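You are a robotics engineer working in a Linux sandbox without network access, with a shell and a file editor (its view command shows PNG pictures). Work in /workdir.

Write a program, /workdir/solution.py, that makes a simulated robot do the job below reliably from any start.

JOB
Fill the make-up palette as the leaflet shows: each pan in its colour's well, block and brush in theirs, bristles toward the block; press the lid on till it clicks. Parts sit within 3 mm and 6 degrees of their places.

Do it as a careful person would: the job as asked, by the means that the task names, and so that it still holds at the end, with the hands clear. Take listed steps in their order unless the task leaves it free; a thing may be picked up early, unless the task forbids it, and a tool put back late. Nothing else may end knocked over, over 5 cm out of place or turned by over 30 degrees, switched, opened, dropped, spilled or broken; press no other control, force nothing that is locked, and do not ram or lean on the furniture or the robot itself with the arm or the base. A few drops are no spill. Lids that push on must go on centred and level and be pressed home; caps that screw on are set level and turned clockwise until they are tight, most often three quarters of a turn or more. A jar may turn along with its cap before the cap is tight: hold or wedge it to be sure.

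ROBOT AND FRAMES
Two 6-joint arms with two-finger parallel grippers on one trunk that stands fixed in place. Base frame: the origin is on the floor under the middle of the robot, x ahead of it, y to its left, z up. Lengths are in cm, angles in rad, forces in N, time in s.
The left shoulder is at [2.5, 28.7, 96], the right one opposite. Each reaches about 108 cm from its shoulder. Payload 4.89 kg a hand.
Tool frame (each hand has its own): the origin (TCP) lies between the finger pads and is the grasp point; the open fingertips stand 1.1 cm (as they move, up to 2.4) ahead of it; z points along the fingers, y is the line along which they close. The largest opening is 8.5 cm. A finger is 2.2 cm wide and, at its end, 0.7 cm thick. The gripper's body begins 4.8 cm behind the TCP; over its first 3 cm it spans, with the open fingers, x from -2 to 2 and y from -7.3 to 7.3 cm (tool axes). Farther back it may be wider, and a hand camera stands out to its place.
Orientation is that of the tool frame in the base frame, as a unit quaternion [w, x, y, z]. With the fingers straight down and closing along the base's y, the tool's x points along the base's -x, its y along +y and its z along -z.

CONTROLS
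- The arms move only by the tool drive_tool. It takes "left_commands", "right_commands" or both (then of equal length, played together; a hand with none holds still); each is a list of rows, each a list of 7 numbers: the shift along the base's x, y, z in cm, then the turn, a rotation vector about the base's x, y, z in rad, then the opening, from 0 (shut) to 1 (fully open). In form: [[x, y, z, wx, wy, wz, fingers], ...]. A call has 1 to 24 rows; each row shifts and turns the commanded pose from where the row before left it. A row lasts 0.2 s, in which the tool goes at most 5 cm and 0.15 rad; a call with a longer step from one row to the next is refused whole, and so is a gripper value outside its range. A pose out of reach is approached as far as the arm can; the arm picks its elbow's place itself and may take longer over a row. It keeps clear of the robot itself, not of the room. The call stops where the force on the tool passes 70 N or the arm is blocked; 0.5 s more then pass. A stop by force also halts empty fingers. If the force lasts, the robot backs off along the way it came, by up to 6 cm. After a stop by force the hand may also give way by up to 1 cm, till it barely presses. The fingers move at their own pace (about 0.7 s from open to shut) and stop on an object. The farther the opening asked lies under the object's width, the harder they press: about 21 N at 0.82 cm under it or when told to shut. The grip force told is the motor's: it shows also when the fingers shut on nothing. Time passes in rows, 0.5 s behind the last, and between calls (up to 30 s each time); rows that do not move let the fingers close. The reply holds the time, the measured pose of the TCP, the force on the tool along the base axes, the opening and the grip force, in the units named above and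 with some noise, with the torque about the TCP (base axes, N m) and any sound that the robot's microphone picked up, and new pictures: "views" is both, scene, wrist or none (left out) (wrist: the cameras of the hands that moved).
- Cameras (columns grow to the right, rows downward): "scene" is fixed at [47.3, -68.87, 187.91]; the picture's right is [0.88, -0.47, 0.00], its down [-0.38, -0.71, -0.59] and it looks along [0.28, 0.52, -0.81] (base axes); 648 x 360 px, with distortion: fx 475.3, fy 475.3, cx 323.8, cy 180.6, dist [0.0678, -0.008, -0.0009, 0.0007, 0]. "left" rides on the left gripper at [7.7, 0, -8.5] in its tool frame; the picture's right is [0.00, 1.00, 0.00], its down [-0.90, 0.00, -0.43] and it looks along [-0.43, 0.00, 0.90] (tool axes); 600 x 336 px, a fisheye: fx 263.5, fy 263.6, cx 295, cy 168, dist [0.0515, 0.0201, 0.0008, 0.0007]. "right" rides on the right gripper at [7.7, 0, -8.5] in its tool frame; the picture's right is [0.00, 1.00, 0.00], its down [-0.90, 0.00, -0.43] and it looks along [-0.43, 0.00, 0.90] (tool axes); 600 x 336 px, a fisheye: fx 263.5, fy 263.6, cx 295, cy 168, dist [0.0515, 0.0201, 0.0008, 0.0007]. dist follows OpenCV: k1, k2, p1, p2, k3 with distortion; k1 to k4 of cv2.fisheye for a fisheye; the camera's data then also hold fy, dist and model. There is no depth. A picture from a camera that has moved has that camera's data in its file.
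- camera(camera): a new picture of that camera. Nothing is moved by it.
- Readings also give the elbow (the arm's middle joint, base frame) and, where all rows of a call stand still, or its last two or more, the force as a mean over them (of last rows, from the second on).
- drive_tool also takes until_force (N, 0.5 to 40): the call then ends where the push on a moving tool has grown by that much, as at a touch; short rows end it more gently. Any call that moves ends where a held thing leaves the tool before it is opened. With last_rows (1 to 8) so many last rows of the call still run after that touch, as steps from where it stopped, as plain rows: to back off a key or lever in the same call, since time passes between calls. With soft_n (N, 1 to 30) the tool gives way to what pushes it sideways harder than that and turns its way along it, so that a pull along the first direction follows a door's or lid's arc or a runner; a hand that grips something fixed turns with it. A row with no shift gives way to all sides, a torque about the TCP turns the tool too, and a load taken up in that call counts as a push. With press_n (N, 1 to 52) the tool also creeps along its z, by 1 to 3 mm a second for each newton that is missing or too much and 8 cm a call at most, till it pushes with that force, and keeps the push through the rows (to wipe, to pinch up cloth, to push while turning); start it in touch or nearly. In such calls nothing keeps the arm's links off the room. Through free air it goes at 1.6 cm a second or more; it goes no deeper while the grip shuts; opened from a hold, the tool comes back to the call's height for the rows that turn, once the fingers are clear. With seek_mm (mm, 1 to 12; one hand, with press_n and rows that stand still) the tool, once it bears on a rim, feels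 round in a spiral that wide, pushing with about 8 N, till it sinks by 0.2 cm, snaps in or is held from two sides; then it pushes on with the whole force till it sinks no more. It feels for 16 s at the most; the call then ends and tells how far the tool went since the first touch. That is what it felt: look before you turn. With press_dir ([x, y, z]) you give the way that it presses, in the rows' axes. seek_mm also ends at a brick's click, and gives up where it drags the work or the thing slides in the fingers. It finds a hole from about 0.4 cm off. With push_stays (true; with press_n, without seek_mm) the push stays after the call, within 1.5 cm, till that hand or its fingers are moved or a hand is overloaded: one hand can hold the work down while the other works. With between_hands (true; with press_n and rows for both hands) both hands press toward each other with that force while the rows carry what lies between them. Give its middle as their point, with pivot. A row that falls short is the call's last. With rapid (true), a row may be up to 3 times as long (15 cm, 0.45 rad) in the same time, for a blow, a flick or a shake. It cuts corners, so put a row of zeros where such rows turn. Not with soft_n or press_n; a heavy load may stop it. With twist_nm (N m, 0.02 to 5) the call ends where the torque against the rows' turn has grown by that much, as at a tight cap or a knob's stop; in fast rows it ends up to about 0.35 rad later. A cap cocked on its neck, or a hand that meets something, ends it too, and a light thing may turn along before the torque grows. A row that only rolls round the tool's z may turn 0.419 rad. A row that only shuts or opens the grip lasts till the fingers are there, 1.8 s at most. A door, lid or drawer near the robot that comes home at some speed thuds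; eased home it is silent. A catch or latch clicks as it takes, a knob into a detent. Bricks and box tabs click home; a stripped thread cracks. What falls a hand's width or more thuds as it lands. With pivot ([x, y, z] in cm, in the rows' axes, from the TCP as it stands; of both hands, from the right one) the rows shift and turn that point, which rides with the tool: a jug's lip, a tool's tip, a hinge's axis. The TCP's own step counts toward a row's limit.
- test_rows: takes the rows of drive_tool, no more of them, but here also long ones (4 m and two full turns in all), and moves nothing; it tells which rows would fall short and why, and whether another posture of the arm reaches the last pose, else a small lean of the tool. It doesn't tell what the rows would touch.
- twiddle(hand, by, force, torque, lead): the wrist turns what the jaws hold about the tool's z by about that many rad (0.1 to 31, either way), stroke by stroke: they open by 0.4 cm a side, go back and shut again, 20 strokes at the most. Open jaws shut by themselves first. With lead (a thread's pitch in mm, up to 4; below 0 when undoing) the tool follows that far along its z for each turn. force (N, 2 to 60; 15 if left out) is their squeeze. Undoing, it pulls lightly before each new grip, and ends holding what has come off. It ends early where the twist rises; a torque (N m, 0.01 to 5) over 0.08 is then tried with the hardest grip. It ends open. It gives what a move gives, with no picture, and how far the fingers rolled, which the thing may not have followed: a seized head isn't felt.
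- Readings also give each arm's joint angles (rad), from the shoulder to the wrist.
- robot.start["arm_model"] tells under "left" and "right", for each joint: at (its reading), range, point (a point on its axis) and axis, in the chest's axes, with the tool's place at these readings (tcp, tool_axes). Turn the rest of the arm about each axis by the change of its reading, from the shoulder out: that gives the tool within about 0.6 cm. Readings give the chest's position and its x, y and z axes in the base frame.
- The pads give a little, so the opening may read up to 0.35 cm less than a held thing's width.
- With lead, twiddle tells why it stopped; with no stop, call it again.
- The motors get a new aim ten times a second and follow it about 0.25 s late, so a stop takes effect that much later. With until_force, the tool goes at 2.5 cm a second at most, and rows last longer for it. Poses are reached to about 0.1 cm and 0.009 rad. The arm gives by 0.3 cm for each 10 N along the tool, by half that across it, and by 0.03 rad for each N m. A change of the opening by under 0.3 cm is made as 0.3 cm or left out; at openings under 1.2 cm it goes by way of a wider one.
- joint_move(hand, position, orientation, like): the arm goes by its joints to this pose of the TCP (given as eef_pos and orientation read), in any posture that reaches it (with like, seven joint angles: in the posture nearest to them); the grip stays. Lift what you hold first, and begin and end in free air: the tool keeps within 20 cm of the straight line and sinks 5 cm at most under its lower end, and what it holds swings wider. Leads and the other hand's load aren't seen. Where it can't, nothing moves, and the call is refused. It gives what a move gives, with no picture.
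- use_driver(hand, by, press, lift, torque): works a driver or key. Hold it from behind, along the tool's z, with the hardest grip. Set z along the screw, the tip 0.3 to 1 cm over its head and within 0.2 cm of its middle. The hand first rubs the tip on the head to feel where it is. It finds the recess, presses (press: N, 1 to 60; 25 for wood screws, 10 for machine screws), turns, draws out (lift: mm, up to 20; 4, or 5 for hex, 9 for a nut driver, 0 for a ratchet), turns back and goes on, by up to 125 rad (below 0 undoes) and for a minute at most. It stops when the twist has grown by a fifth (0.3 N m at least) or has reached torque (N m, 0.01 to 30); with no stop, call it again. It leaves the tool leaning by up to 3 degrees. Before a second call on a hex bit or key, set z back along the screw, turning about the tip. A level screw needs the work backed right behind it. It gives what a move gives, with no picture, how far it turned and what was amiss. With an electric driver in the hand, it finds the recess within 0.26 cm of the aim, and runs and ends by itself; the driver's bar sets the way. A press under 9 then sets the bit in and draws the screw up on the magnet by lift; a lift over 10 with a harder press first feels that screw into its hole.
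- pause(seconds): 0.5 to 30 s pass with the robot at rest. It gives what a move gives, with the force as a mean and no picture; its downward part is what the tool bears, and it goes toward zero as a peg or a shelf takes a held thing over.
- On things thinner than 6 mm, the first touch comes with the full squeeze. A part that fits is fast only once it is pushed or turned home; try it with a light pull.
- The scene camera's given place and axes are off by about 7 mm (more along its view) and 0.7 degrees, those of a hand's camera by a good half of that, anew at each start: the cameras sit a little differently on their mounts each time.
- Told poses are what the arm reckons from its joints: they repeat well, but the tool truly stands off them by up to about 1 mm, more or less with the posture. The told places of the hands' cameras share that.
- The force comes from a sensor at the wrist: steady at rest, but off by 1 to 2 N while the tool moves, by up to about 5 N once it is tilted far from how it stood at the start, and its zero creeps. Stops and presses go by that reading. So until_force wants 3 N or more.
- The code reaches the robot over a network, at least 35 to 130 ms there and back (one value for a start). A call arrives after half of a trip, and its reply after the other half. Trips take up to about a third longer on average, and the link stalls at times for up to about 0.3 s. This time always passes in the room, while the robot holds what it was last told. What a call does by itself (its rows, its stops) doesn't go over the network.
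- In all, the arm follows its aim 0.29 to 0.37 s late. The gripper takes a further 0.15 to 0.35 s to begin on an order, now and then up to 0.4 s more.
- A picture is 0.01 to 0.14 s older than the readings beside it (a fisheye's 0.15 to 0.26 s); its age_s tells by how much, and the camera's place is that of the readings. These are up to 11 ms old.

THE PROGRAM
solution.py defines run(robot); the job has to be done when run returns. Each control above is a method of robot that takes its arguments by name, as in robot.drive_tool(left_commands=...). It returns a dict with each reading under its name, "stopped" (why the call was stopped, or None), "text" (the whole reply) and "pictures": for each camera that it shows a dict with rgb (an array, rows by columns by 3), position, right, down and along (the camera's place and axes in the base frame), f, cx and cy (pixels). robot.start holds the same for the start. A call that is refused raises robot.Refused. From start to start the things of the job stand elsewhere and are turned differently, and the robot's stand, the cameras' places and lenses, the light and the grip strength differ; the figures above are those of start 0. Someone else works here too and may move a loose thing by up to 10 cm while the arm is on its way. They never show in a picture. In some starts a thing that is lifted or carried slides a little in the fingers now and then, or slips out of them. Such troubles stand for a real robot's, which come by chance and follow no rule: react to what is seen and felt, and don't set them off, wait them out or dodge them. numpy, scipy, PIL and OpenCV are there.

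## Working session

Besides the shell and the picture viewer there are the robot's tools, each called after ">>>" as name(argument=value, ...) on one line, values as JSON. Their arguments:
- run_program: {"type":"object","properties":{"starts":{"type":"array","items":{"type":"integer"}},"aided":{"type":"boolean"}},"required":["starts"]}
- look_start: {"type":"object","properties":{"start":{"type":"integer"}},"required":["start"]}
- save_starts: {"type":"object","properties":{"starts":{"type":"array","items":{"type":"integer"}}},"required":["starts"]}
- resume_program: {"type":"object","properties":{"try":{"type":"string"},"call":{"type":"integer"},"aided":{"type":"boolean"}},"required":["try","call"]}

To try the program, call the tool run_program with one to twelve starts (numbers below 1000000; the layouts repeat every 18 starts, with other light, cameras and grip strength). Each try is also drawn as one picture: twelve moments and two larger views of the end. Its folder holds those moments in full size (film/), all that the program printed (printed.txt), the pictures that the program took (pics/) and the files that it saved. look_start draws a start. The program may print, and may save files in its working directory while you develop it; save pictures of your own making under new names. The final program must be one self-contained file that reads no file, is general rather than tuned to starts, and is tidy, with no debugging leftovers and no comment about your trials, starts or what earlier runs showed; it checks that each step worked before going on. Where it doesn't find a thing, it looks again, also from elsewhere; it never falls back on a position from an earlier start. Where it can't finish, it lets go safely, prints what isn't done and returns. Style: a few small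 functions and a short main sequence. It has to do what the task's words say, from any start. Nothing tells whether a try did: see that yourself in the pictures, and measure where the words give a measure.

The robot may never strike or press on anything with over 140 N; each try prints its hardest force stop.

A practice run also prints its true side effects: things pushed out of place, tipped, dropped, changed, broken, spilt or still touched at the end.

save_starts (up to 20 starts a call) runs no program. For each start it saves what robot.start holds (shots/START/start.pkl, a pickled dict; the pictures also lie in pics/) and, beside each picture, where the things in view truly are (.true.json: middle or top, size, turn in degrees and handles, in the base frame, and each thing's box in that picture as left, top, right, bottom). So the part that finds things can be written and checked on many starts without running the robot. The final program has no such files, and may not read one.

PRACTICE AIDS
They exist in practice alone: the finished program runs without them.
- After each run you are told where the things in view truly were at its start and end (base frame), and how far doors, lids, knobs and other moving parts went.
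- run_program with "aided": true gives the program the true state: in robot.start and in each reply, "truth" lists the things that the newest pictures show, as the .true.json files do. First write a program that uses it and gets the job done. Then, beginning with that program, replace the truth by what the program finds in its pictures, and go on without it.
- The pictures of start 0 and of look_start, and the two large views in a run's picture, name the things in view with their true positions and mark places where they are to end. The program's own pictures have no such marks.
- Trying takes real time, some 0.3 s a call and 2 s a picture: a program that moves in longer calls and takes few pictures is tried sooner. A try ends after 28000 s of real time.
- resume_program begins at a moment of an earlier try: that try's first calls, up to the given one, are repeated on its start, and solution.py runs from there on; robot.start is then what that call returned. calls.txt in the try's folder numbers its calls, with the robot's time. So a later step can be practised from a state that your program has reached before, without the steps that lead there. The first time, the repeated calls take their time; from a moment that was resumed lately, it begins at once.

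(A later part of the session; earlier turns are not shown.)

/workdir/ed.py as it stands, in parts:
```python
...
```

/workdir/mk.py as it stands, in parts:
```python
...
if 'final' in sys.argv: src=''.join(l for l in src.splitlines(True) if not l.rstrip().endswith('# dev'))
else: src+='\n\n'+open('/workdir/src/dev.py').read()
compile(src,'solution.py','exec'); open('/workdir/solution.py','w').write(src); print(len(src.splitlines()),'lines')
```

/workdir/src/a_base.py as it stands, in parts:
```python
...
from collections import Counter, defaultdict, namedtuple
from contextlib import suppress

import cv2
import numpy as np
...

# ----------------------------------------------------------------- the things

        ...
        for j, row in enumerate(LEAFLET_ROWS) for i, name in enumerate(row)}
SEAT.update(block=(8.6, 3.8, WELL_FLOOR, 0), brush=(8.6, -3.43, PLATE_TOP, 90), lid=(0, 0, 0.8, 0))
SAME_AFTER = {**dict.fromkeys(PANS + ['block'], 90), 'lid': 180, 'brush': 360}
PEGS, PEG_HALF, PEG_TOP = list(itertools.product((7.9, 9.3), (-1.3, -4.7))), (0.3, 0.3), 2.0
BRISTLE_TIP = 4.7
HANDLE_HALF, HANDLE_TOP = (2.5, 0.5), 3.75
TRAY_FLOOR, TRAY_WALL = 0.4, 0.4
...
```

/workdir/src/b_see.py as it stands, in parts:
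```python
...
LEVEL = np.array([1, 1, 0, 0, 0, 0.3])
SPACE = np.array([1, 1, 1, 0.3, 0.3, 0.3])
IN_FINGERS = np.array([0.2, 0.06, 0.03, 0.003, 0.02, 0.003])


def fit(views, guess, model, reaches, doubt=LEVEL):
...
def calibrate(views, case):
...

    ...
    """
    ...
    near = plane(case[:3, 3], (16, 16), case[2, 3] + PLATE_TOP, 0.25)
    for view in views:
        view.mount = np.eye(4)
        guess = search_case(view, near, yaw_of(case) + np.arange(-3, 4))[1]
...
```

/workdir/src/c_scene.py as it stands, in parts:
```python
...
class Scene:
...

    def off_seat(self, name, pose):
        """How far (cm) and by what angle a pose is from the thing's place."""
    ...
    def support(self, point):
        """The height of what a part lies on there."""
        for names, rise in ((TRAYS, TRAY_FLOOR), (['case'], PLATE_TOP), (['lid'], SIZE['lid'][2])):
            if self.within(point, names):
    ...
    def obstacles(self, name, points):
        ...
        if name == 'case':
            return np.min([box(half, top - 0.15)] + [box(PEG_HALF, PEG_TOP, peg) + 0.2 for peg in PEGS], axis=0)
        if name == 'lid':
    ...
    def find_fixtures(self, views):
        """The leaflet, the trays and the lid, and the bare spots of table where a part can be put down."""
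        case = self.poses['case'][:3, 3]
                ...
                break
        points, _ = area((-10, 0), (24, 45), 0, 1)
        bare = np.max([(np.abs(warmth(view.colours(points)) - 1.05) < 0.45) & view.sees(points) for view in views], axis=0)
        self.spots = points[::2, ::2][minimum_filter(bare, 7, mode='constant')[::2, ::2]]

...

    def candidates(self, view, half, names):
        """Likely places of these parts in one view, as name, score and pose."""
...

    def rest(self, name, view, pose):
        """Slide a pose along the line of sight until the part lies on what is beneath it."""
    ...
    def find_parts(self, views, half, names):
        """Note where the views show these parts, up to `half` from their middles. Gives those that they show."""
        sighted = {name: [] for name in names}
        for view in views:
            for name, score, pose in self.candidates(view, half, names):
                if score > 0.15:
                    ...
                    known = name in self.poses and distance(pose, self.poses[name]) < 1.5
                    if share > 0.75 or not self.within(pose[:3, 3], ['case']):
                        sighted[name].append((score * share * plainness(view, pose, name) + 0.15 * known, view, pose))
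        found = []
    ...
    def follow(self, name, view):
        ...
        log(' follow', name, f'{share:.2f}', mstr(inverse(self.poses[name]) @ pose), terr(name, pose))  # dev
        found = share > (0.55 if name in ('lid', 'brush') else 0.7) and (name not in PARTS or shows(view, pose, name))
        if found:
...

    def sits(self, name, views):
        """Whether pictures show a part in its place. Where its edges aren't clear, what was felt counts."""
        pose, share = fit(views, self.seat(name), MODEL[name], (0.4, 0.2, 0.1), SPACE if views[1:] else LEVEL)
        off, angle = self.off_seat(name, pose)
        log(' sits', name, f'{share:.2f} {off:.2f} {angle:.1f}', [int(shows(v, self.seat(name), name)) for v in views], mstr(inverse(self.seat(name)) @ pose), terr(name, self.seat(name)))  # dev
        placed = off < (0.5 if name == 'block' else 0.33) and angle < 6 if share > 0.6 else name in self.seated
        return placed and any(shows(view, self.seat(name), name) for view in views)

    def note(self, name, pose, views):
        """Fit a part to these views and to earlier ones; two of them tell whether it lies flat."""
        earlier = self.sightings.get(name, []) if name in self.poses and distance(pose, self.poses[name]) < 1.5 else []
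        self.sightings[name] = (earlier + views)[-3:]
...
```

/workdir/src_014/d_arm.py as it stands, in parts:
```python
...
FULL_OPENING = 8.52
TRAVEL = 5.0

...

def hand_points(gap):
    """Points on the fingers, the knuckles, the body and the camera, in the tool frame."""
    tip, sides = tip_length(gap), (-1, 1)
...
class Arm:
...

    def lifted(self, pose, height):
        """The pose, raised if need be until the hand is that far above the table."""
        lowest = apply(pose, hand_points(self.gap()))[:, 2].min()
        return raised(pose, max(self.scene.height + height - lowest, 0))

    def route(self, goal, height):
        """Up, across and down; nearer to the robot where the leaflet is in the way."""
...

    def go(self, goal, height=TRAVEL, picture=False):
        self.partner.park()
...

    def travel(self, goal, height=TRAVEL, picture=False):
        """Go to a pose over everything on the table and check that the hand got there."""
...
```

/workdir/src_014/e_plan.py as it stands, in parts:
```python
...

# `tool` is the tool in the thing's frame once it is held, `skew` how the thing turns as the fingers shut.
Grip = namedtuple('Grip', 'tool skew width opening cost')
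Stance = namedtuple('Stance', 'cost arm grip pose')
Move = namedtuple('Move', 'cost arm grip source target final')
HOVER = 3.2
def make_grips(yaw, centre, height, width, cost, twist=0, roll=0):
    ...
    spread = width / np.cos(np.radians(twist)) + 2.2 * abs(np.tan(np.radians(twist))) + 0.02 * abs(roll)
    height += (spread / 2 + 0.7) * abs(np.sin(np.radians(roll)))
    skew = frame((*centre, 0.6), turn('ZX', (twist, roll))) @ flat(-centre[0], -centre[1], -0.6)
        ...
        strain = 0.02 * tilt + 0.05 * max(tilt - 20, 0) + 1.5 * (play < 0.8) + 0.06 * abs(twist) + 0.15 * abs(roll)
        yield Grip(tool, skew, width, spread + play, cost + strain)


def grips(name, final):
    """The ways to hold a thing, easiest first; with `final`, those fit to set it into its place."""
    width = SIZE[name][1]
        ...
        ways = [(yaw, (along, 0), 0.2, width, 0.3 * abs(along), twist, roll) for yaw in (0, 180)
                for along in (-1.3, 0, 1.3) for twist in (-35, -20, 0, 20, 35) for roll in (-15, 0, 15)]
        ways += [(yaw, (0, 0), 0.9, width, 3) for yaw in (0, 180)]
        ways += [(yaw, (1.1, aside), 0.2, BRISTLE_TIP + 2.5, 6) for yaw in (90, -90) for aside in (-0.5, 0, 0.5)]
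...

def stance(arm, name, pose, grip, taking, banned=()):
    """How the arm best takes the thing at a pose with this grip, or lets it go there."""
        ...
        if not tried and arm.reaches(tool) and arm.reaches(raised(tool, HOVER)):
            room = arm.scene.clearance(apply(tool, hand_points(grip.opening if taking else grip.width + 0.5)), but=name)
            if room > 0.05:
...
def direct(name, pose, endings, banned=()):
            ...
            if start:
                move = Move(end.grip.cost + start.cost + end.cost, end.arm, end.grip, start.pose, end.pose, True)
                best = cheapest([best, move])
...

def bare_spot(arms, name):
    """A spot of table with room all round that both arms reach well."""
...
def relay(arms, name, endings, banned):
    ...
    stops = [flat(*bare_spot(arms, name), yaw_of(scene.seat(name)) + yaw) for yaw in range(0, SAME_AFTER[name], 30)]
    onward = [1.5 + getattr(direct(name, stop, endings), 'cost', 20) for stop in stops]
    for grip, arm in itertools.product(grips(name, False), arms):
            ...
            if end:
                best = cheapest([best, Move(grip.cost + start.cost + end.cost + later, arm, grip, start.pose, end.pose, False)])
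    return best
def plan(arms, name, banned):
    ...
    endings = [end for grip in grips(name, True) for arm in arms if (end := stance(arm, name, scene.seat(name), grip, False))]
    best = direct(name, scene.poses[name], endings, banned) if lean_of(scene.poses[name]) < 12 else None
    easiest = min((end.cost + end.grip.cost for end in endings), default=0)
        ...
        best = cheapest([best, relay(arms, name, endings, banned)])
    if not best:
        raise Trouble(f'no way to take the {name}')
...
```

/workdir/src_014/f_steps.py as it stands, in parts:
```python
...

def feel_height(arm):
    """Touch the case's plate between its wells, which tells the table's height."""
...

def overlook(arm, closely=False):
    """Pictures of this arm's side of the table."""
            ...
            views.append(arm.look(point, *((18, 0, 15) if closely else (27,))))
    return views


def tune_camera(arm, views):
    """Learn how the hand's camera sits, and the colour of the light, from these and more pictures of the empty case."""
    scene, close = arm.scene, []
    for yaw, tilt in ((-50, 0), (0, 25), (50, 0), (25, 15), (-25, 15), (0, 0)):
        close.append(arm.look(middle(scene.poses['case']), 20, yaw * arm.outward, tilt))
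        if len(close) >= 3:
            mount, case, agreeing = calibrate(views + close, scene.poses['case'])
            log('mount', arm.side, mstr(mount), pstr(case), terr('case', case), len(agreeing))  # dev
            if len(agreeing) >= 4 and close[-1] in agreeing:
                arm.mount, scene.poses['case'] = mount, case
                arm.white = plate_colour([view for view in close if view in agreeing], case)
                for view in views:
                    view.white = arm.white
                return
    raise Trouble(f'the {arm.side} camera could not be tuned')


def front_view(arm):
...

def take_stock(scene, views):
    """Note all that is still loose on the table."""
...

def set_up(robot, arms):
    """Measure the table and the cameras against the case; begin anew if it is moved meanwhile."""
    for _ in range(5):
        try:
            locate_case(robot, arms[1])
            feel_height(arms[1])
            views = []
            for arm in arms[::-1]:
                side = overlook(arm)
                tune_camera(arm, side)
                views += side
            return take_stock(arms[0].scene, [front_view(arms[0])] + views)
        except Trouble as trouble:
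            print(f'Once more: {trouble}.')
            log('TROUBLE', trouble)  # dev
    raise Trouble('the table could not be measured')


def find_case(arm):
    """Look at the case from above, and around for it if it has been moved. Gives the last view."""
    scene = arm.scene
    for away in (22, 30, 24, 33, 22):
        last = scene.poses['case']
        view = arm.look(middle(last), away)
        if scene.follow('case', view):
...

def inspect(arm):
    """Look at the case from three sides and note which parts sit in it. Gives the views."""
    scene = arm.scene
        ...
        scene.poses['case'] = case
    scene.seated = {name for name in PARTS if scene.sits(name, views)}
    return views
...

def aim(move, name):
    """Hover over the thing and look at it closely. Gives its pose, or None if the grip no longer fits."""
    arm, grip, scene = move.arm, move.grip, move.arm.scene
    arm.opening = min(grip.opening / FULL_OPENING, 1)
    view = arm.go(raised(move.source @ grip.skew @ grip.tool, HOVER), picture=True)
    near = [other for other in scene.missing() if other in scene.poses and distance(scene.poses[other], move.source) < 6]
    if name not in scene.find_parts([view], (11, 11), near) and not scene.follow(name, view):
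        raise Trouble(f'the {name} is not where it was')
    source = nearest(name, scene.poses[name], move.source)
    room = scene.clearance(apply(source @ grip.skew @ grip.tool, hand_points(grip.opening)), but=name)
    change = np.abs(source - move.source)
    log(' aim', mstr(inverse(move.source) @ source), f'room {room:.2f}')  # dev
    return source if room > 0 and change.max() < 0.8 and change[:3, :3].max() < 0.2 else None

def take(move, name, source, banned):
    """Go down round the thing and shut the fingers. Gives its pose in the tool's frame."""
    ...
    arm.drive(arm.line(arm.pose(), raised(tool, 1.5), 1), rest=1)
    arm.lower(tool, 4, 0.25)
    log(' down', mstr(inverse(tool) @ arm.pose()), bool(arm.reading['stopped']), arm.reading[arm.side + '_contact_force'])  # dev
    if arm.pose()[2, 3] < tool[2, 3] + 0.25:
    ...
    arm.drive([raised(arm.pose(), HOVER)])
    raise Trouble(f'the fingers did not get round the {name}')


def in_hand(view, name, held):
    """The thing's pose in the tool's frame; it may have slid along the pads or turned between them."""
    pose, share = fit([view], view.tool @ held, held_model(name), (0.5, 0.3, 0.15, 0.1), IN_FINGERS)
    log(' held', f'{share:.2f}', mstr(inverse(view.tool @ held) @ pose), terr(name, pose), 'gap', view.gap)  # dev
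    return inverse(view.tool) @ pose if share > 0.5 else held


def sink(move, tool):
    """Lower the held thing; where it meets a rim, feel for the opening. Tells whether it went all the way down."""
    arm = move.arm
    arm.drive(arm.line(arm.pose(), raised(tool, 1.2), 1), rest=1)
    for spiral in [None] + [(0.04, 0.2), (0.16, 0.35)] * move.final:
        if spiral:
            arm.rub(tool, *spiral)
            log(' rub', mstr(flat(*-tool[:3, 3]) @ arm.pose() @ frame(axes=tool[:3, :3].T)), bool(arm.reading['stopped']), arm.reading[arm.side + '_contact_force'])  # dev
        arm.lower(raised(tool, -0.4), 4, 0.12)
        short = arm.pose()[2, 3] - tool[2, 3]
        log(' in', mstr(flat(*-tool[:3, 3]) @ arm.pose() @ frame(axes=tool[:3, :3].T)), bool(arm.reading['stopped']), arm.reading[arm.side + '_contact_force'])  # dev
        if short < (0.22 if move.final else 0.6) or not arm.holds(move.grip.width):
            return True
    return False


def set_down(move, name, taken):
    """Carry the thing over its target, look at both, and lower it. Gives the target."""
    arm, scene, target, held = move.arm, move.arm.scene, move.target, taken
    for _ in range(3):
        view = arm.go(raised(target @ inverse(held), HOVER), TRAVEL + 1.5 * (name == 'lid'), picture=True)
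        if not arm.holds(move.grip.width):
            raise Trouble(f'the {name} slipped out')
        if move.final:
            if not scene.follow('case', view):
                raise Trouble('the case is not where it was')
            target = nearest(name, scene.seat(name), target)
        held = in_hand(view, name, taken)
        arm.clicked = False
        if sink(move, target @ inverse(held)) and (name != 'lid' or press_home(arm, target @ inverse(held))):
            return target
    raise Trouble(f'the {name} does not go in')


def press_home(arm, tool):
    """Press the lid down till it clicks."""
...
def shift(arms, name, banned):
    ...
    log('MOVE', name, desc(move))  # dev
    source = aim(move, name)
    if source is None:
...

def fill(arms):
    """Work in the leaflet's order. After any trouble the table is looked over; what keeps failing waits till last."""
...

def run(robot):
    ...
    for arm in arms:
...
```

```bash
cd /workdir; python3 - <<'E'
from ed import *
sub('a_base.py',"from contextlib import suppress\n","from contextlib import suppress\nfrom functools import cache\n")
sub('a_base.py',"BRISTLE_TIP = 4.7\n","# How far above its place a thing stops if it misses the opening.\nRIM = {**dict.fromkeys(PANS + ['block'], PLATE_TOP - WELL_FLOOR), 'brush': PEG_TOP - PLATE_TOP, 'lid': 0.5}\nBRISTLE_TIP = 4.7\n")
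sub('a_base.py',"brush=(8.6, -3.43,","brush=(8.6, -3.42,")
sub('b_see.py',"""SPACE = np.array([1, 1, 1, 0.3, 0.3, 0.3])
IN_FINGERS = np.array([0.2, 0.06, 0.03, 0.003, 0.02, 0.003])
""","""SPACE = np.array([1, 1, 1, 0.3, 0.3, 0.3])
UNROLLED = np.array([1, 1, 1, 0, 0.3, 0.3])
IN_FINGERS = np.array([0.2, 0.06, 0.03, 0.003, 0.02, 0.003])
""")
# ---- scene
sub('c_scene.py','''    def off_seat(self''','''    def on_case(self, name):
        """Whether a thing lies on the case, wholly or in part, without being in its place."""
        under = grid(*np.array(SIZE[name][:2]) / 2, 0.5)
        return name in self.poses.keys() - self.seated and self.within(apply(self.poses[name], under), ['case'], -0.2).any()

    def roof(self):
        """A height that nothing but the leaflet stands above."""
        lid = self.poses.get('lid', flat(0, 0, self.height))
        return apply(lid, grid(12, 7.5, 1.5) + (0, 0, HANDLE_TOP))[..., 2].max()

    def off_seat(self''')
sub('c_scene.py',"box(PEG_HALF, PEG_TOP, peg) + 0.2 for","box(PEG_HALF, PEG_TOP, peg) for")
between('c_scene.py',"        \"\"\"The leaflet, the trays and the lid","\n        case =",'''        """The leaflet, the trays and the bare spots of table where a thing can be put down."""''')
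between('c_scene.py',"        for view in views:\n            pose = search_lid","        points, _ = area((-10","")
between('c_scene.py',"    def candidates(self","    def rest(self",'''    def find_lid(self, views):
        """Tells whether one of the views shows the lid lying flat on the table."""
        for view in views:
            (_, _, pose), = candidates([view], view.spot(self.height), (20, 29), ['lid'], self.off_table)
            pose, share = fit([view], pose, lid_model, (1, 0.5, 0.3, 0.15))
            if self.keep('lid', share, pose, least=0.7):
                return True
        return False

    def off_table(self, points):
        return self.within(points, ['leaflet', 'case'])

    def find_fallen(self, views, names):
        """Look for things that lie on the case, at any height and lean. Gives those that the views agree on."""
        def skip(points):
            low = points[0, 0, 2] < self.height + 2.7
            return ~self.within(points, ['case'], 12 if names == ['lid'] else 2) | self.within(points, self.seated, -0.8) & low

        sightings = [sighting for rise in np.arange(0.4, 2.9, 0.4)
                     for sighting in candidates(views, self.poses['case'][:3, 3] + (0, 0, rise), (19, 19), names, skip)]
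        found = []
        for name, score, pose in sorted(sightings, key=lambda sighting: -sighting[1])[:6 * len(names)]:
            if score > 0.2 and name not in found:
                reaches = (1.2, 0.8) * (name == 'lid') + (0.6, 0.4, 0.2, 0.1)
                pose, share = fit(views, pose, MODEL[name], reaches, UNROLLED if name == 'brush' else SPACE)
                coloured = name == 'lid' or sum(shows(view, pose, name) for view in views) >= 2
                if coloured and share > 0.3: log(' fallen', name, f'{score:.2f} {share:.2f}', pstr(pose), terr(name, pose))  # dev
                if coloured and share > (0.4 if name == 'brush' else 0.6):
                    self.poses[name] = pose
                    found.append(name)
        return found

''')
sub('c_scene.py',"""            for name, score, pose in self.candidates(view, half, names):""","""            for name, score, pose in candidates([view], view.spot(self.height + TRAY_FLOOR / 2), half, names, self.off_table):""")
sub('c_scene.py',"""                    if share > 0.75 or not self.within(pose[:3, 3], ['case']):
                        sighted""","""                    sighted""")
sub('c_scene.py',"((TRAYS, TRAY_FLOOR), (['case'], PLATE_TOP), (['lid'], SIZE['lid'][2]))","((TRAYS, TRAY_FLOOR), (['lid'], SIZE['lid'][2]))")
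sub('c_scene.py',"share > (0.55 if name in ('lid', 'brush') else 0.7)","share > {'lid': 0.55, 'brush': 0.4}.get(name, 0.7)")
between('c_scene.py',"    def sits(self","    def note(self",'''    def sits(self, name, views):
        """Whether pictures show a part in its place. Where a pale part's edges aren't clear, what was felt counts."""
        doubt = LEVEL if len(views) == 1 else UNROLLED if name == 'brush' else SPACE
        pose, share = fit(views, self.seat(name), MODEL[name], (0.4, 0.2, 0.1), doubt)
        off, angle = self.off_seat(name, pose)
        log(' sits', name, f'{share:.2f} {off:.2f} {angle:.1f}', [int(shows(v, self.seat(name), name)) for v in views], mstr(inverse(self.seat(name)) @ pose), terr(name, self.seat(name)))  # dev
        close = off < {'block': 0.5, 'brush': 0.25}.get(name, 0.33) and angle < 6.5
        placed = close if share > 0.6 else name in self.seated - {'brush'}
        return placed and any(shows(view, self.seat(name), name) for view in views)

''')
# ---- arm
sub('d_arm.py',"TRAVEL = 5.0","HEADROOM = 1.25")
sub('d_arm.py',"def hand_points(gap):","@cache\ndef hand_points(gap):")
between('d_arm.py',"    def lifted(self","    def route(",'''    def lifted(self, pose, height):
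        """The pose, raised if need be until the hand is that far above all things."""
        lowest = apply(pose, hand_points(self.gap()))[:, 2].min()
        return raised(pose, max(self.scene.roof() + height - lowest, 0))

''')
sub('d_arm.py',"def go(self, goal, height=TRAVEL","def go(self, goal, height=HEADROOM")
sub('d_arm.py',"def travel(self, goal, height=TRAVEL","def travel(self, goal, height=HEADROOM")
# ---- plan
sub('e_plan.py',"""# `tool` is the tool in the thing's frame once it is held, `skew` how the thing turns as the fingers shut.
Grip = namedtuple('Grip', 'tool skew width opening cost')""","""# `tool` is the tool in the thing's frame once it is held, `skew` how the thing turns as the fingers shut,
# `deeper` how much farther down the fingers should go if nothing stops them.
Grip = namedtuple('Grip', 'tool skew width opening deeper cost')""")
sub('e_plan.py',"""    height += (spread""","""    deeper = 0.25 * (0.8 < height < 1)
    height += (spread""")
sub('e_plan.py',"spread + play, cost + strain)","spread + play, deeper, cost + strain)")
sub('e_plan.py',"def grips(name, final):","@cache\ndef grips(name, final):")
sub('e_plan.py',"for along in (-1.3, 0, 1.3) for twist","for along in np.arange(-2, 3) * 0.65 for twist")
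sub('e_plan.py',"ways += [(yaw, (0, 0), 0.9, width, 3) for yaw in (0, 180)]","ways += [(yaw, (along, 0), 0.9, width, 3 + abs(along)) for yaw in (0, 180) for along in (-1.3, 0, 1.3)]")
sub('e_plan.py','''def stance(arm''','''def finger_room(scene, name, tool, grip, opening):
    """The hand's least distance from other things, with the fingers open and shut."""
    return scene.clearance(apply(tool, np.vstack([hand_points(opening), hand_points(grip.width)])), but=name)


def stance(arm''')
sub('e_plan.py',"arm.scene.clearance(apply(tool, hand_points(grip.opening if taking else grip.width + 0.5)), but=name)","finger_room(arm.scene, name, tool, grip, grip.opening if taking else grip.width + 0.5)")
between('e_plan.py',"def bare_spot","    onward =",'''def bare_poses(arms, name):
    """Where a thing can be put down with room all round: the lid by the case, a part where both arms reach well."""
    scene, yaw = arms[0].scene, yaw_of(arms[0].scene.seat(name))
    if name == 'lid':
        under, wanted, anchors, turns = apply(flat(0, 0, 0, yaw), grid(12, 7.5, 1.5)), 2.5, [scene.poses['case'][:3, 3]], [0]
    else:
        under, wanted, anchors, turns = np.zeros(3), 6, [arm.shoulder for arm in arms], range(0, SAME_AFTER[name], 30)
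    points = scene.spots[:, None] + under.reshape(-1, 3)
    room = np.min([scene.obstacles(other, points.reshape(-1, 3)) for other in scene.poses if other != name], axis=0)
    stretch = np.max([np.linalg.norm(scene.spots[:, :2] - anchor[:2], axis=1) for anchor in anchors], axis=0)
    spot = scene.spots[np.argmin(stretch + 12 * np.maximum(wanted - room.reshape(points.shape[:2]).min(1), 0))]
    return [flat(*spot, yaw + more) for more in turns]


def relay(arms, name, endings, banned):
    """The best move to a bare spot from where a second move ends in the thing's place."""
    scene, stops, best = arms[0].scene, bare_poses(arms, name), None
''')
between('e_plan.py',"    best = direct(name, scene.poses[name], endings, banned) if","    if not best:",'''    lies_flat = lean_of(scene.poses[name]) < 12 and not scene.on_case(name)
    best = direct(name, scene.poses[name], endings, banned) if lies_flat else None
    easiest = min((end.cost + end.grip.cost for end in endings), default=0)
    if not best or best.cost > easiest + 2 and name != 'lid':
        best = cheapest([best, relay(arms, name, endings, banned)])
''')
# ---- steps
between('f_steps.py',"def feel_height","def overlook",'''def feel_height(arms):
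    """Touch the case's plate between its wells, which tells the table's height."""
    scene = arms[0].scene
    spot = apply(scene.poses['case'], (-2.8, 2.2 * np.sign(np.sin(np.radians(yaw_of(scene.poses['case'])))), PLATE_TOP))
    for arm, grip in itertools.product(arms, make_grips(0, (0, 0), 0, 0, 0)):
        high, low = (raised(flat(*spot) @ grip.tool, by) for by in (3, -2.5))
        if arm.reaches(high) and arm.reaches(low):
            arm.opening = 0.0
            arm.go(high)
            felt = arm.lower(low, 4, 0.15)
            arm.drive([], rest=2)
            height = apply(arm.pose(), hand_points(0))[:, 2].min() - PLATE_TOP
            log('height', height, scene.height, arm.side, arm.angles(low).round(), arm.reading[arm.side + '_contact_force'])  # dev
            arm.drive([raised(arm.pose(), 3)])
            if felt and height < scene.height + 2.5:
                scene.height = scene.poses['case'][2, 3] = height
                return
            break
    raise Trouble('the case was not felt where it was seen')


''')
between('f_steps.py',"def take_stock","def find_case",'''def set_up(robot, arms):
    """Measure the table and the cameras against the case and find all things; begin anew if the case is moved."""
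    scene = arms[0].scene
    for _ in range(5):
        try:
            locate_case(robot, arms[0])
            feel_height(arms)
            views = []
            for arm in arms[::-1]:
                side = overlook(arm)
                tune_camera(arm, side)
                views += side
            views.insert(0, front_view(arms[0]))
            scene.find_fixtures(views)
            scene.find_lid(views)
            scene.find_parts(views, (20, 29), PARTS)
            return
        except Trouble as trouble:
            print(f'Once more: {trouble}.')
            log('TROUBLE', trouble)  # dev
    raise Trouble('the table could not be measured')


''')
sub('f_steps.py',"            for arm in arms[::-1]:\n                side","            for arm in arms:\n                side")
sub('f_steps.py','''def inspect(arm):
    """Look at the case from three sides and note which parts sit in it. Gives the views."""''','''def circle_case(arm):
    """Pictures of the case from three sides, matched to each other."""''')
between('f_steps.py',"    scene.seated = {name for name in PARTS if scene.sits","# -------------------------------------------------------",'''    return views


def survey(arms, closely):
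    """Look over the whole table anew: which parts sit in the case, and where everything else lies."""
    scene = arms[0].scene
    around = circle_case(arms[0])
    views = [front_view(arms[0])] + around + overlook(arms[0], closely) + overlook(arms[1], closely)
    scene.find_fixtures(views)
    if not scene.find_lid(views):
        scene.find_fallen(views[:4], ['lid'])
    if not scene.on_case('lid'):
        scene.seated = {name for name in PARTS if scene.sits(name, around)}
        for name in scene.missing():
            scene.forget(name)
        fallen = scene.find_fallen(around, scene.missing())
        scene.find_parts(views, (20, 29), [name for name in scene.missing() if name not in fallen])


''')
between('f_steps.py',"    near = [other for other in scene.missing()","    change = np.abs",'''    near = [other for other in scene.missing()
            if other in scene.poses and distance(scene.poses[other], move.source) < 6 and not scene.on_case(other)]
    if name not in scene.find_parts([view], (11, 11), near) and not scene.follow(name, view):
        raise Trouble(f'the {name} is not where it was')
    source = nearest(name, scene.poses[name], move.source)
    room = finger_room(scene, name, source @ grip.skew @ grip.tool, grip, grip.opening)
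''')
sub('f_steps.py',"    arm.lower(tool, 4, 0.25)\n","    arm.lower(raised(tool, -grip.deeper), 4, 0.25)\n")
between('f_steps.py',"def in_hand","def press_home",'''def in_hand(view, name, held):
    """The thing's pose in the tool's frame; it may have slid along the pads or turned between them."""
    doubt = IN_FINGERS * (1, 1, 8 if name == 'lid' else 1, 1, 1, 1)
    pose, share = fit([view], view.tool @ held, held_model(name), (0.5, 0.3, 0.15, 0.1), doubt)
    log(' held', f'{share:.2f}', mstr(inverse(view.tool @ held) @ pose), terr(name, pose), 'gap', view.gap)  # dev
    return inverse(view.tool) @ pose if share > 0.5 else held


def touch_down(arm, tool, start=None):
    """Lower the held thing till it meets something. Gives how far above a pose of the tool that was."""
    if start:
        arm.drive(arm.line(arm.pose(), raised(tool, start), 1), rest=1)
    arm.lower(raised(tool, -1), 4, 0.12)
    log(' in', mstr(flat(*-tool[:3, 3]) @ arm.pose() @ frame(axes=tool[:3, :3].T)), bool(arm.reading['stopped']), arm.reading[arm.side + '_contact_force'])  # dev
    return arm.pose()[2, 3] - tool[2, 3]


def sink(arm, name, tool):
    """Where the held thing rests on a rim, feel for the opening. Tells whether it is all the way down."""
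    if arm.pose()[2, 3] - tool[2, 3] < RIM[name] - 0.28:
        return True
    for spiral in ((0.04, 0.2), (0.16, 0.35)):
        arm.rub(tool, *spiral)
        if touch_down(arm, tool) < RIM[name] - 0.16:
            return True
    return False


def seat(arm, name, view, target, taken):
    """Lower the held thing into its place. Gives whether it went in, and how it is thought to hang.

    One picture can't tell a slide down the pads from one along them; the height of the first touch does.
    """
    tool = target @ inverse(in_hand(view, name, taken))
    short = touch_down(arm, tool, RIM[name] + 0.7)
    slide = short - (0.05 if name == 'brush' and short < 0.6 else RIM[name])
    if 0.12 < slide < 0.6:
        taken = inverse(view.tool) @ raised(view.tool @ taken, -slide)
        tool = target @ inverse(in_hand(view, name, taken))
        touch_down(arm, tool, RIM[name] + 0.4)
    return sink(arm, name, tool) and (name != 'lid' or press_home(arm, tool)), taken


def set_down(move, name, held):
    """Carry the thing over its target, look at both, and lower it. Gives the target."""
    arm, scene, target = move.arm, move.arm.scene, move.target
    for _ in range(3):
        view = arm.go(raised(target @ inverse(held), HOVER), HEADROOM + 1.5 * (name == 'lid'), picture=True)
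        if not arm.holds(move.grip.width):
            raise Trouble(f'the {name} slipped out')
        if not move.final:
            down = touch_down(arm, target @ inverse(in_hand(view, name, held)), 1.2) < 0.9
        elif scene.follow('case', view):
            target, arm.clicked = nearest(name, scene.seat(name), target), False
            down, held = seat(arm, name, view, target, held)
        else:
            raise Trouble('the case is not where it was')
        if down:
            return target
    raise Trouble(f'the {name} does not go in')


''')
between('f_steps.py',"def fill(arms)","def run(robot)",'''def next_thing(scene, failures):
    """First whatever has fallen on the case, uppermost first; then the leaflet's order. What keeps failing waits."""
    def urgency(name):
        return failures[name] // 4, -scene.poses[name][2, 3] if scene.on_case(name) else 0

    return 'lid' if scene.on_case('lid') else min(scene.missing() or ['lid'], key=urgency)


def check_filled(arm):
    views = circle_case(arm)
    amiss = [name for name in PARTS if not arm.scene.sits(name, views)]
    if amiss:
        raise Trouble(f'not in place: {", ".join(amiss)}')


def fill(arms):
    """Move one thing after another. After any trouble the whole table is looked over."""
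    scene, banned, failures, troubled = arms[0].scene, defaultdict(list), Counter(), False
    for _ in range(120):
        name = next_thing(scene, failures)
        if 'lid' in scene.seated or failures[name] >= 8:
            return
        if sum(failures.values()) >= DEV.get('abort', 9): return log('NOTE abort')  # dev
        try:
            if troubled or name not in scene.poses:
                survey(arms, closely=failures[name] % 2 == 0)
                name, troubled = next_thing(scene, failures), False
            elif name == 'lid' and not scene.on_case('lid'):
                check_filled(arms[0])
            shift(arms, name, banned[name])
        except Trouble as trouble:
            print(f'Once more: {trouble}.')
            log('TROUBLE', trouble)  # dev
            failures[name] += 1
            troubled = True


''')
E
python3 mk.py; cat t9.py t14.py | head -70
```

```text
1460 lines
from tl import *
import time,types
C=pickle.load(open('data/cal.pkl','rb'))
def mkscene(s):
    V=data(s); T=truth(V); c=C[s]; sc=Scene(); sc.poses['case']=c['case']
    S=[mkc(V[k],c) for k in ('sL0','sL1','sR0','sR1')]
    sc.find_fixtures(S)
    return V,T,sc,S
def desc(m):
    a=m.arm.angles(m.source@m.grip.skew@m.grip.tool); b=m.arm.angles(m.target@m.grip.tool)
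    return f"{m.arm.side[0].upper()}{a[1]:.0f}/{a[0]:.0f}>{b[0]:.0f}c{m.cost:.1f}"+('w' if m.grip.width>5 else '')+(f'[tw{yaw_of(m.grip.skew):.0f} ro{lean_of(m.grip.skew):.0f}]' if not np.allclose(m.grip.skew,np.eye(4)) else '')
if __name__=='__main__':
  for s in map(int,sys.argv[1:] or range(18)):
    V,T,sc,S=mkscene(s)
    for n in PARTS: sc.poses[n]=tpose(T,n)
    if s==4: sc.poses['brown']=frame((77.75,-11.55,75.05),turn('y',-31)@turn('z',-2))
    arms=[Arm(types.SimpleNamespace(start=V['start']),side,sc) for side in ('left','right')]
    txt=''; t=time.time()
    for n in PARTS+['lid']:
        txt+=f' {n[:3]}:'
        for k in range(3):
            try: m=plan(arms,n,[])
            except Trouble as e: txt+='FAIL'; break
            txt+=desc(m)+('' if m.final else ',')
            sc.poses[n]=m.target
            if m.final: break
        sc.seated.add(n)
    print(s,bare_spot(arms,'red')[:2].round(),txt,f'{time.time()-t:.0f}s',flush=True)
from t9 import *
for s in map(int,sys.argv[1:] or range(18)):
    V=data(s); T=truth(V); c=C[s]; sc=Scene(); sc.poses['case']=c['case']; DEV['truth']=T
    S=[mkc(V[k],c) for k in ('sL0','sL1','sR0','sR1')]
    DEV['quiet']=len(sys.argv)!=2; t=time.time()
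    take_stock(sc,S)
    print(s,f'{time.time()-t:.0f}s',{k:round(float(v),2) for k,v in DEV['score'].items() if v<.5},[(n,terr(n,sc.poses[n]) if n in sc.poses else None) for n in PARTS+['lid'] if n not in sc.poses or distance(sc.poses[n],tpose(T,n))>.75 or abs(sc.poses[n][2,3]-tpose(T,n)[2,3])>.2 or lean_of(sc.poses[n])>1],flush=True)
```

```bash
cd /workdir; python3 - <<'E'
from ed import *
sub('e_plan.py',"'cost arm grip source target final')","'cost arm name grip source target final')")
sub('e_plan.py',"end.arm, end.grip, start.pose","end.arm, name, end.grip, start.pose")
sub('e_plan.py',"""                best = cheapest([best, Move(grip.cost + start.cost + end.cost + later, arm, grip, start.pose, end.pose, False)])""","""                cost = grip.cost + start.cost + end.cost + later
                best = cheapest([best, Move(cost, arm, name, grip, start.pose, end.pose, False)])""")
sub('f_steps.py','''def aim(move, name):''','''def aim(move):''')
sub('f_steps.py',"    arm, grip, scene = move.arm, move.grip, move.arm.scene\n","    arm, name, grip, scene = move.arm, move.name, move.grip, move.arm.scene\n")
sub('f_steps.py',"def take(move, name, source, banned):","def take(move, source, banned):")
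sub('f_steps.py',"get round the {name}')","get round the {move.name}')")
between('f_steps.py',"def touch_down","def press_home",'''def check_hold(move):
    if not move.arm.holds(move.grip.width):
        raise Trouble(f'the {move.name} slipped out')


def touch_down(move, tool, start=None):
    """Lower the held thing till it meets something. Gives how far above a pose of the tool that was."""
    arm = move.arm
    if start:
        arm.drive(arm.line(arm.pose(), raised(tool, start), 1), rest=1)
    check_hold(move)
    arm.lower(raised(tool, -1), 4, 0.12)
    log(' in', mstr(flat(*-tool[:3, 3]) @ arm.pose() @ frame(axes=tool[:3, :3].T)), bool(arm.reading['stopped']), arm.reading[arm.side + '_contact_force'])  # dev
    check_hold(move)
    return arm.pose()[2, 3] - tool[2, 3]


def sink(move, tool):
    """Where the held thing rests on a rim, feel for the opening. Tells whether it is all the way down."""
    if move.arm.pose()[2, 3] - tool[2, 3] < RIM[move.name] - 0.28:
        return True
    for spiral in ((0.04, 0.2), (0.16, 0.35)):
        move.arm.rub(tool, *spiral)
        if touch_down(move, tool) < RIM[move.name] - 0.16:
            return True
    return False


def insert(move, view, target, held):
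    """Lower the held thing into its place. Gives whether it went in, and how it is thought to hang.

    One picture can't tell a slide down the pads from one along them; the height of the first touch does.
    """
    name = move.name
    tool = target @ inverse(in_hand(view, name, held))
    short = touch_down(move, tool, RIM[name] + 0.7)
    slide = short - (0.05 if name == 'brush' and short < 0.6 else RIM[name])
    if 0.12 < slide < 0.6:
        held = inverse(view.tool) @ raised(view.tool @ held, -slide)
        tool = target @ inverse(in_hand(view, name, held))
        touch_down(move, tool, RIM[name] + 0.4)
    return sink(move, tool) and (name != 'lid' or press_home(move.arm, tool)), held


def set_down(move, held):
    """Carry the thing over its target, look at both, and lower it. Gives the target."""
    arm, name, scene, target = move.arm, move.name, move.arm.scene, move.target
    for _ in range(3):
        sabotage(move, raised(target @ inverse(held), HOVER))  # dev
        view = arm.go(raised(target @ inverse(held), HOVER), HEADROOM + 1.5 * (name == 'lid'), picture=True)
        check_hold(move)
        if not move.final:
            down = touch_down(move, target @ inverse(in_hand(view, name, held)), 1.2) < 0.9
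        elif scene.follow('case', view):
            target, arm.clicked = nearest(name, scene.seat(name), target), False
            down, held = insert(move, view, target, held)
        else:
            raise Trouble('the case is not where it was')
        if down:
            return target
    raise Trouble(f'the {name} does not go in')


''')
sub('f_steps.py',"source = aim(move, name)","source = aim(move)")
sub('f_steps.py',"take(move, name, source, banned)","take(move, source, banned)")
sub('f_steps.py',"set_down(move, name, held)\n    except","set_down(move, held)\n    except")
open('src/dev.py','a').write('''
DROPS = {}
def sabotage(move, goal):
    """practice only: let the thing fall at some point over the case"""
    arm, scene = move.arm, move.arm.scene
    if not move.final or not DROPS.get(move.name): return
    rng = DEV.setdefault('rng', np.random.default_rng(int(abs(scene.poses['case'][0, 3]) * 1e4)))
    if rng.random() > DROPS.pop(move.name): return
    arm.partner.park()
    poses = arm.route(goal, HEADROOM + 1.5 * (move.name == 'lid'))
    over = [i for i, p in enumerate(poses) if scene.within(p[:3, 3], ['case', 'lid'], 8 if move.name == 'lid' else 1.5) and i > 1]
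    k = rng.choice(over); rows = []
    poses = [arm.pose()] + poses[:k + 2]
    for i, (before, after) in enumerate(zip(poses, poses[1:])):
        spin = Rotation.from_matrix(after[:3, :3] @ before[:3, :3].T).as_rotvec()
        rows.append([*(after - before)[:3, 3].tolist(), *spin.tolist(), arm.opening if i < k - 1 else (move.grip.width + 0.6) / FULL_OPENING])
    log('NOTE drop', move.name, k, len(poses))
    for i in range(0, len(rows), 24): arm.reading = arm.robot.drive_tool(**{arm.side + '_commands': rows[i:i + 24]})
    arm.opening = rows[-1][6]
    check_hold(move)
''')
s=open('t9.py').read().replace("    sc.find_fixtures(S)\n","    sc.find_fixtures(S); sc.find_lid(S)\n").replace("bare_spot(arms,'red')[:2].round()","bare_poses(arms,'red')[0][:2,3].round()").replace("C=pickle","DEV['quiet']=True\nC=pickle"); open('t9.py','w').write(s)
s=open('t14.py').read().replace("take_stock(sc,S)","sc.find_fixtures(S); sc.find_lid(S); sc.find_parts(S,(20,29),PARTS)"); open('t14.py','w').write(s)
E
python3 mk.py; export OMP_NUM_THREADS=1; python3 t9.py 0 1 2 3 4 5 6 7 8 > tmp/a.txt & python3 t9.py 9 10 11 12 13 14 15 16 17 > tmp/b.txt; wait; cat tmp/a.txt tmp/b.txt | sed -E 's/ (bla|bro|bei|whi|pin|red|ora|yel|pur|blu|tea|gre):[LR]-?[0-9]+\/-?[0-9]+>-?[0-9]+c[0-2]\.[0-9]( |$)/ /g; s/ (bla|bro|bei|whi|pin|red|ora|yel|pur|blu|tea|gre):[LR]-?[0-9]+\/-?[0-9]+>-?[0-9]+c[0-2]\.[0-9]( |$)/ /g; s/\/-?[0-9]+>-?[0-9]+//g'
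```

```text
1490 lines
0 [70.  2.]  bro:R-0c2.9,L25c1.1 whi:R0c2.5,L15c0.6 ora:R0c2.3,L10c0.6 yel:L25c3.8 gre:L35c1.8 bru:R30c1.6 blo:L35c3.5 lid:L35c2.3 4s
1 [61. -0.]  whi:L20c1.0 yel:L0c0.4 gre:R20c0.9 bru:R20c1.4 blo:L25c2.4 lid:R5c0.8 3s
2 [62. -1.]  whi:R20c1.2 red:L25c3.1 blu:L5c0.7 bru:R5c3.2,L20c0.8 blo:L30c3.5 lid:L0c0.8 5s
3 [63.  0.]  bro:R0c2.4,L5c0.5 red:L-0c0.4 yel:L30c4.0 gre:R20c2.5,L0c0.5 bru:R24c9.4[tw-35 ro15],L20c1.6 blo:L10c4.1 lid:L0c0.8 8s
4 [64. -1.]  bla:L40c3.5 bro:L51c4.6,L0c0.3 red:L0c0.7 blu:L15c1.1 gre:R35c3.5,L-0c0.5 bru:L0c3.2,R20c1.1 blo:L0c1.0 lid:L0c0.8 8s
5 [69. -1.]  whi:L25c1.3 yel:L0c0.4 gre:L35c2.0 bru:L40c5.9[tw20 ro0],L20c1.0 blo:L30c2.8 lid:L10c1.0 2s
6 [65. -7.]  whi:L10c0.8 yel:L0c0.7 gre:R20c1.0 bru:R34c8.6[tw-20 ro15],L20c1.6 blo:L15c1.5 lid:L0c0.7 5s
7 [64.  2.]  whi:L25c1.2 yel:L0c0.4 gre:L5c0.6 bru:R20c1.4 blo:L10c1.2 lid:L0c0.8 3s
8 [73.  1.]  whi:L25c1.1 ora:R-0c2.2,L0c0.5 tea:L5c0.9 bru:R30c1.6 blo:L20c1.7 lid:L10c1.0 2s
9 [66.  1.]  bro:R0c2.6,L20c0.8 whi:R0c4.0[tw-20 ro0],L15c0.6 yel:L15c1.3 blu:L15c3.6 bru:R30c1.6 blo:L30c2.7 lid:L25c1.6 4s
10 [64. -7.]  whi:L0c0.5 yel:L0c0.5 gre:L25c1.1 bru:L20c3.7,R20c1.7 blo:L5c1.1 lid:L0c0.8 4s
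11 [64. -1.]  whi:L20c0.9 yel:L0c0.7 gre:L20c0.9 bru:L30c11.0w,L20c1.4 blo:L15c1.4 lid:L0c0.8 4s
12 [65. -1.]  bro:R0c2.1,L-0c0.4 red:L-0c0.4 blu:L0c0.6 bru:R20c9.4w,R20c1.1 blo:L5c1.1 lid:L0c0.8 5s
13 [62.  4.]  whi:L35c1.8 yel:L25c2.3 gre:R25c1.2 bru:R20c1.4 blo:L20c1.7 lid:L5c0.8 3s
14 [66.  0.]  whi:R0c3.9[tw-20 ro0],L10c0.5 ora:R0c2.1,L0c0.4 tea:L10c1.0 bru:R30c1.6 blo:L20c1.6 lid:L10c1.0 3s
15 [64. -0.]  whi:L0c0.7 ora:R0c3.8,L0c0.5 tea:L0c0.7 gre:R30c3.3,L0c0.5 bru:R0c3.4,R20c1.1 blo:L30c2.9 lid:L0c0.8 5s
16 [66.  3.]  whi:L0c0.5 yel:L0c0.4 gre:L10c0.7 bru:R20c1.4 blo:L10c1.2 lid:L0c0.8 3s
17 [67.  5.]  whi:L10c0.8 yel:L0c0.4 gre:R40c2.3 bru:R30c1.6 blo:L25c3.0 lid:L15c1.1 2s
```

```bash
cd /workdir; cat > t32.py <<'E'
from rp import *
import time,types
for run,ks in (('014_start18',[1,2]),('014_start24',[1]),('014_start20',[1,5,6])):
    H=pickle.load(open(f'data/s{run}.pkl','rb')); st=load(run)[0][2]; full(st)
    for k in ks:
        h=H[k]; DEV['truth']=h['truth']; V=[unview(d) for d in h['args'][1]]; s=unscene(h['args'][0]); t=time.time(); DEV['quiet']=True
        s.find_fixtures(V); f=s.find_lid(V); DEV['quiet']=False; print(run,k,'lid flat',f)
        if not f: s.find_fallen(V[:4],['lid'])
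        if not s.on_case('lid'):
            for n in s.missing(): s.forget(n)
            print(s.missing(),s.find_fallen(V[1:4],s.missing()))
        arms=[Arm(types.SimpleNamespace(start=st),side,s) for side in ('left','right')]
        print(f'{time.time()-t:.0f}s',s.roof()); t=time.time()
        for n in PARTS+['lid']:
            if s.on_case(n):
                m=plan(arms,n,[]); print('  plan',n,desc(m),pstr(m.target),(inverse(m.source)@m.source@m.grip.tool)[:3,3].round(2),f'{time.time()-t:.0f}s')
E
python3 t32.py
```

```text
014_start18 1 lid flat True
  0    0s  fallen block 0.41 0.44 [97.5  11.96 76.14] yaw -4.7 lean 13 E[  0.47 -15.12   1.77] 30
  0    0s  fallen block 0.34 0.48 [96.99 16.95 76.2 ] yaw -1.6 lean 8 E[ -0.3  -10.1    1.84] 33
  0    0s  fallen block 0.34 0.38 [98.98 11.53 74.46] yaw -5.3 lean 19 E[  2.   -15.48   0.07] 30
  0    0s  fallen block 0.34 0.62 [97.84 11.99 76.21] yaw -2.7 lean 6 E[  0.71 -15.1    1.86] 32
['yellow', 'purple', 'blue', 'teal', 'green', 'brush', 'block'] ['block']
20s 77.93852824343767
  plan block L14/-2>-60c4.9 relay [ 66.42 -11.5   74.19] yaw -60.4 lean 0 [-0.31  0.    2.77] 0s
014_start18 2 lid flat False
  0    0s  fallen lid 0.40 0.93 [87.48  7.83 75.37] yaw -91.7 lean 8 E[0.18 0.03 1.37] 0 tilt8
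24s 80.12200835169011Traceback (most recent call last):
  File "/workdir/t32.py", line 16, in <module>
    m=plan(arms,n,[]); print('  plan',n,desc(m),pstr(m.target),(inverse(m.source)@m.source@m.grip.tool)[:3,3].round(2),f'{time.time()-t:.0f}s')
  File "built.py", line 1062, in plan
    raise Trouble(f'no way to take the {name}')
tl.Trouble: no way to take the orange
```

```bash
cd /workdir; python3 - <<'E'
from ed import *
sub('c_scene.py','''up to `half` from their middles. Gives those that they show."""''','''up to `half` from their middles. Gives the scores of those shown."""''')
sub('c_scene.py',"""        found = []
        for name, sightings in""","""        found = {}
        for name, sightings in""")
sub('c_scene.py',"""< 1.5])
                found.append(name)""","""< 1.5])
                found[name] = score""")
sub('c_scene.py','''at any height and lean. Gives those that the views agree on."""''','''at any height and lean, and note those that the views agree on."""''')
sub('c_scene.py',"""                    found.append(name)
        return found
""","""                    found.append(name)
""")
sub('f_steps.py',"""        fallen = scene.find_fallen(around, scene.missing())
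        scene.find_parts(views, (20, 29), [name for name in scene.missing() if name not in fallen])
""","""        scores = scene.find_parts(views, (20, 29), scene.missing())
        scene.find_fallen(around, [name for name in scene.missing() if scores.get(name, 0) < 0.5])
""")
s=open('t32.py').read().replace("print(s.missing(),s.find_fallen(V[1:4],s.missing()))","DEV['quiet']=True; sc=s.find_parts(V,(20,29),s.missing()); DEV['quiet']=False; print({k:round(float(v),2) for k,v in sc.items()}); s.find_fallen(V[1:4],[n for n in s.missing() if sc.get(n,0)<.5])").replace("if s.on_case(n):","if s.on_case(n) and (n=='lid' or not s.on_case('lid')):"); open('t32.py','w').write(s)
E
python3 t32.py
```

```text
014_start18 1 lid flat True
{'yellow': 0.74, 'purple': 0.71, 'blue': 0.7, 'teal': 0.71, 'green': 0.74, 'brush': 0.7, 'block': 0.67}
24s 77.93852824343767
014_start18 2 lid flat False
  0    0s  fallen lid 0.40 0.93 [87.48  7.83 75.37] yaw -91.7 lean 8 E[0.18 0.03 1.37] 0 tilt8
22s 80.12200835169011
  plan lid L-0/-92>-90c4.6 relay [76.49  6.72 74.19] yaw -90.4 lean 0 [-0.   -0.    4.97] 0s
014_start24 1 lid flat True
{'brown': 0.77, 'beige': 0.69, 'white': 0.77, 'pink': 0.74, 'red': 0.82, 'orange': 0.72, 'yellow': 0.68, 'purple': 0.71, 'blue': 0.8, 'teal': 0.81, 'green': 0.72, 'brush': 0.54, 'block': 0.79}
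  0    0s  fallen black 0.88 0.95 [90.96  3.24 75.33] yaw -2.3 lean 1 E[ 0.07 -0.05  0.08] -0
26s 77.80616356870628
  plan black L10/-2>-31c2.1 relay [60.87 -9.28 74.06] yaw -31.5 lean 0 [-0.17  0.    2.83] 0s
014_start20 1 lid flat True
{'block': 0.79}
  0    0s  fallen brush 0.54 0.79 [90.23 19.15 75.17] yaw 177.0 lean 0 E[ 0.33 -0.1  -0.03] 0
23s 77.75120442028725
  plan brush L20/-3>-31c4.1 relay [62.08 -6.38 74.  ] yaw 149.0 lean 0 [-0.29 -0.    2.8 ] 0s
014_start20 5 lid flat True
{'block': 0.78}
  0    0s  fallen brush 0.42 0.66 [91.26 19.12 75.15] yaw -179.9 lean 4 E[ 0.42  0.11 -0.53] -4 tilt47
23s 77.75120442028725
  plan brush L29/0>-34c3.5 relay [60.69 -4.57 74.  ] yaw 146.0 lean 0 [-0.85 -0.    2.81] 0s
014_start20 6 lid flat True
{'block': 0.76}
  0    0s  fallen brush 0.37 0.50 [91.75 18.98 75.3 ] yaw -175.9 lean 7 E[ 0.34 -0.2  -0.26] 8 tilt44
36s 77.75120442028725
  plan brush L33/4>-34c4.7 relay [ 60.71 -14.54  74.  ] yaw 145.7 lean 0 [ 0.74 -0.    2.72] 0s
```

```bash
cd /workdir; sed -i "s/minimum_filter(bare, 7, mode/minimum_filter(bare, 11, mode/" src/c_scene.py; sed -i "s/^DROPS = {}/DROPS = dict(red=.3, purple=.3, teal=.4, green=.8, brush=1, block=.7, lid=1); DEV['abort'] = 14/" src/dev.py; export OMP_NUM_THREADS=1; python3 t9.py 0 3 4 6 8 > tmp/a.txt & python3 t9.py 10 11 12 13 15 > tmp/b.txt; wait; cat tmp/a.txt tmp/b.txt | sed -E 's/ bla:.* bru:/ bru:/; s/\/-?[0-9]+>-?[0-9]+//g'; grep -c FAIL tmp/a.txt tmp/b.txt; python3 mk.py
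```

```text
0 [74.  0.]  bru:R30c1.6 blo:L35c3.5 lid:L35c2.3 3s
3 [69.  2.]  bru:R24c9.4[tw-35 ro15],L20c1.6 blo:L10c4.1 lid:L0c0.8 7s
4 [66. -1.]  bru:L0c3.2,R20c1.1 blo:L0c1.0 lid:L0c0.8 7s
6 [ 65. -27.]  bru:R34c8.6[tw-20 ro15],L20c1.1 blo:L15c1.5 lid:L0c0.7 5s
8 [75.  3.]  bru:R30c1.6 blo:L20c1.7 lid:L10c1.0 2s
10 [68.  5.]  bru:L20c3.7,R20c1.1 blo:L5c1.1 lid:L0c0.8 4s
11 [ 66. -15.]  bru:L30c11.0w,L20c1.0 blo:L15c1.4 lid:L0c0.8 4s
12 [69.  1.]  bru:R20c9.5w,R20c1.1 blo:L5c1.1 lid:L0c0.8 5s
13 [64.  6.]  bru:R20c1.4 blo:L20c1.7 lid:L5c0.8 3s
15 [66. -0.]  bru:R0c3.5,R20c1.1 blo:L30c2.9 lid:L0c0.8 5s
tmp/a.txt:0
tmp/b.txt:0
1489 lines
```

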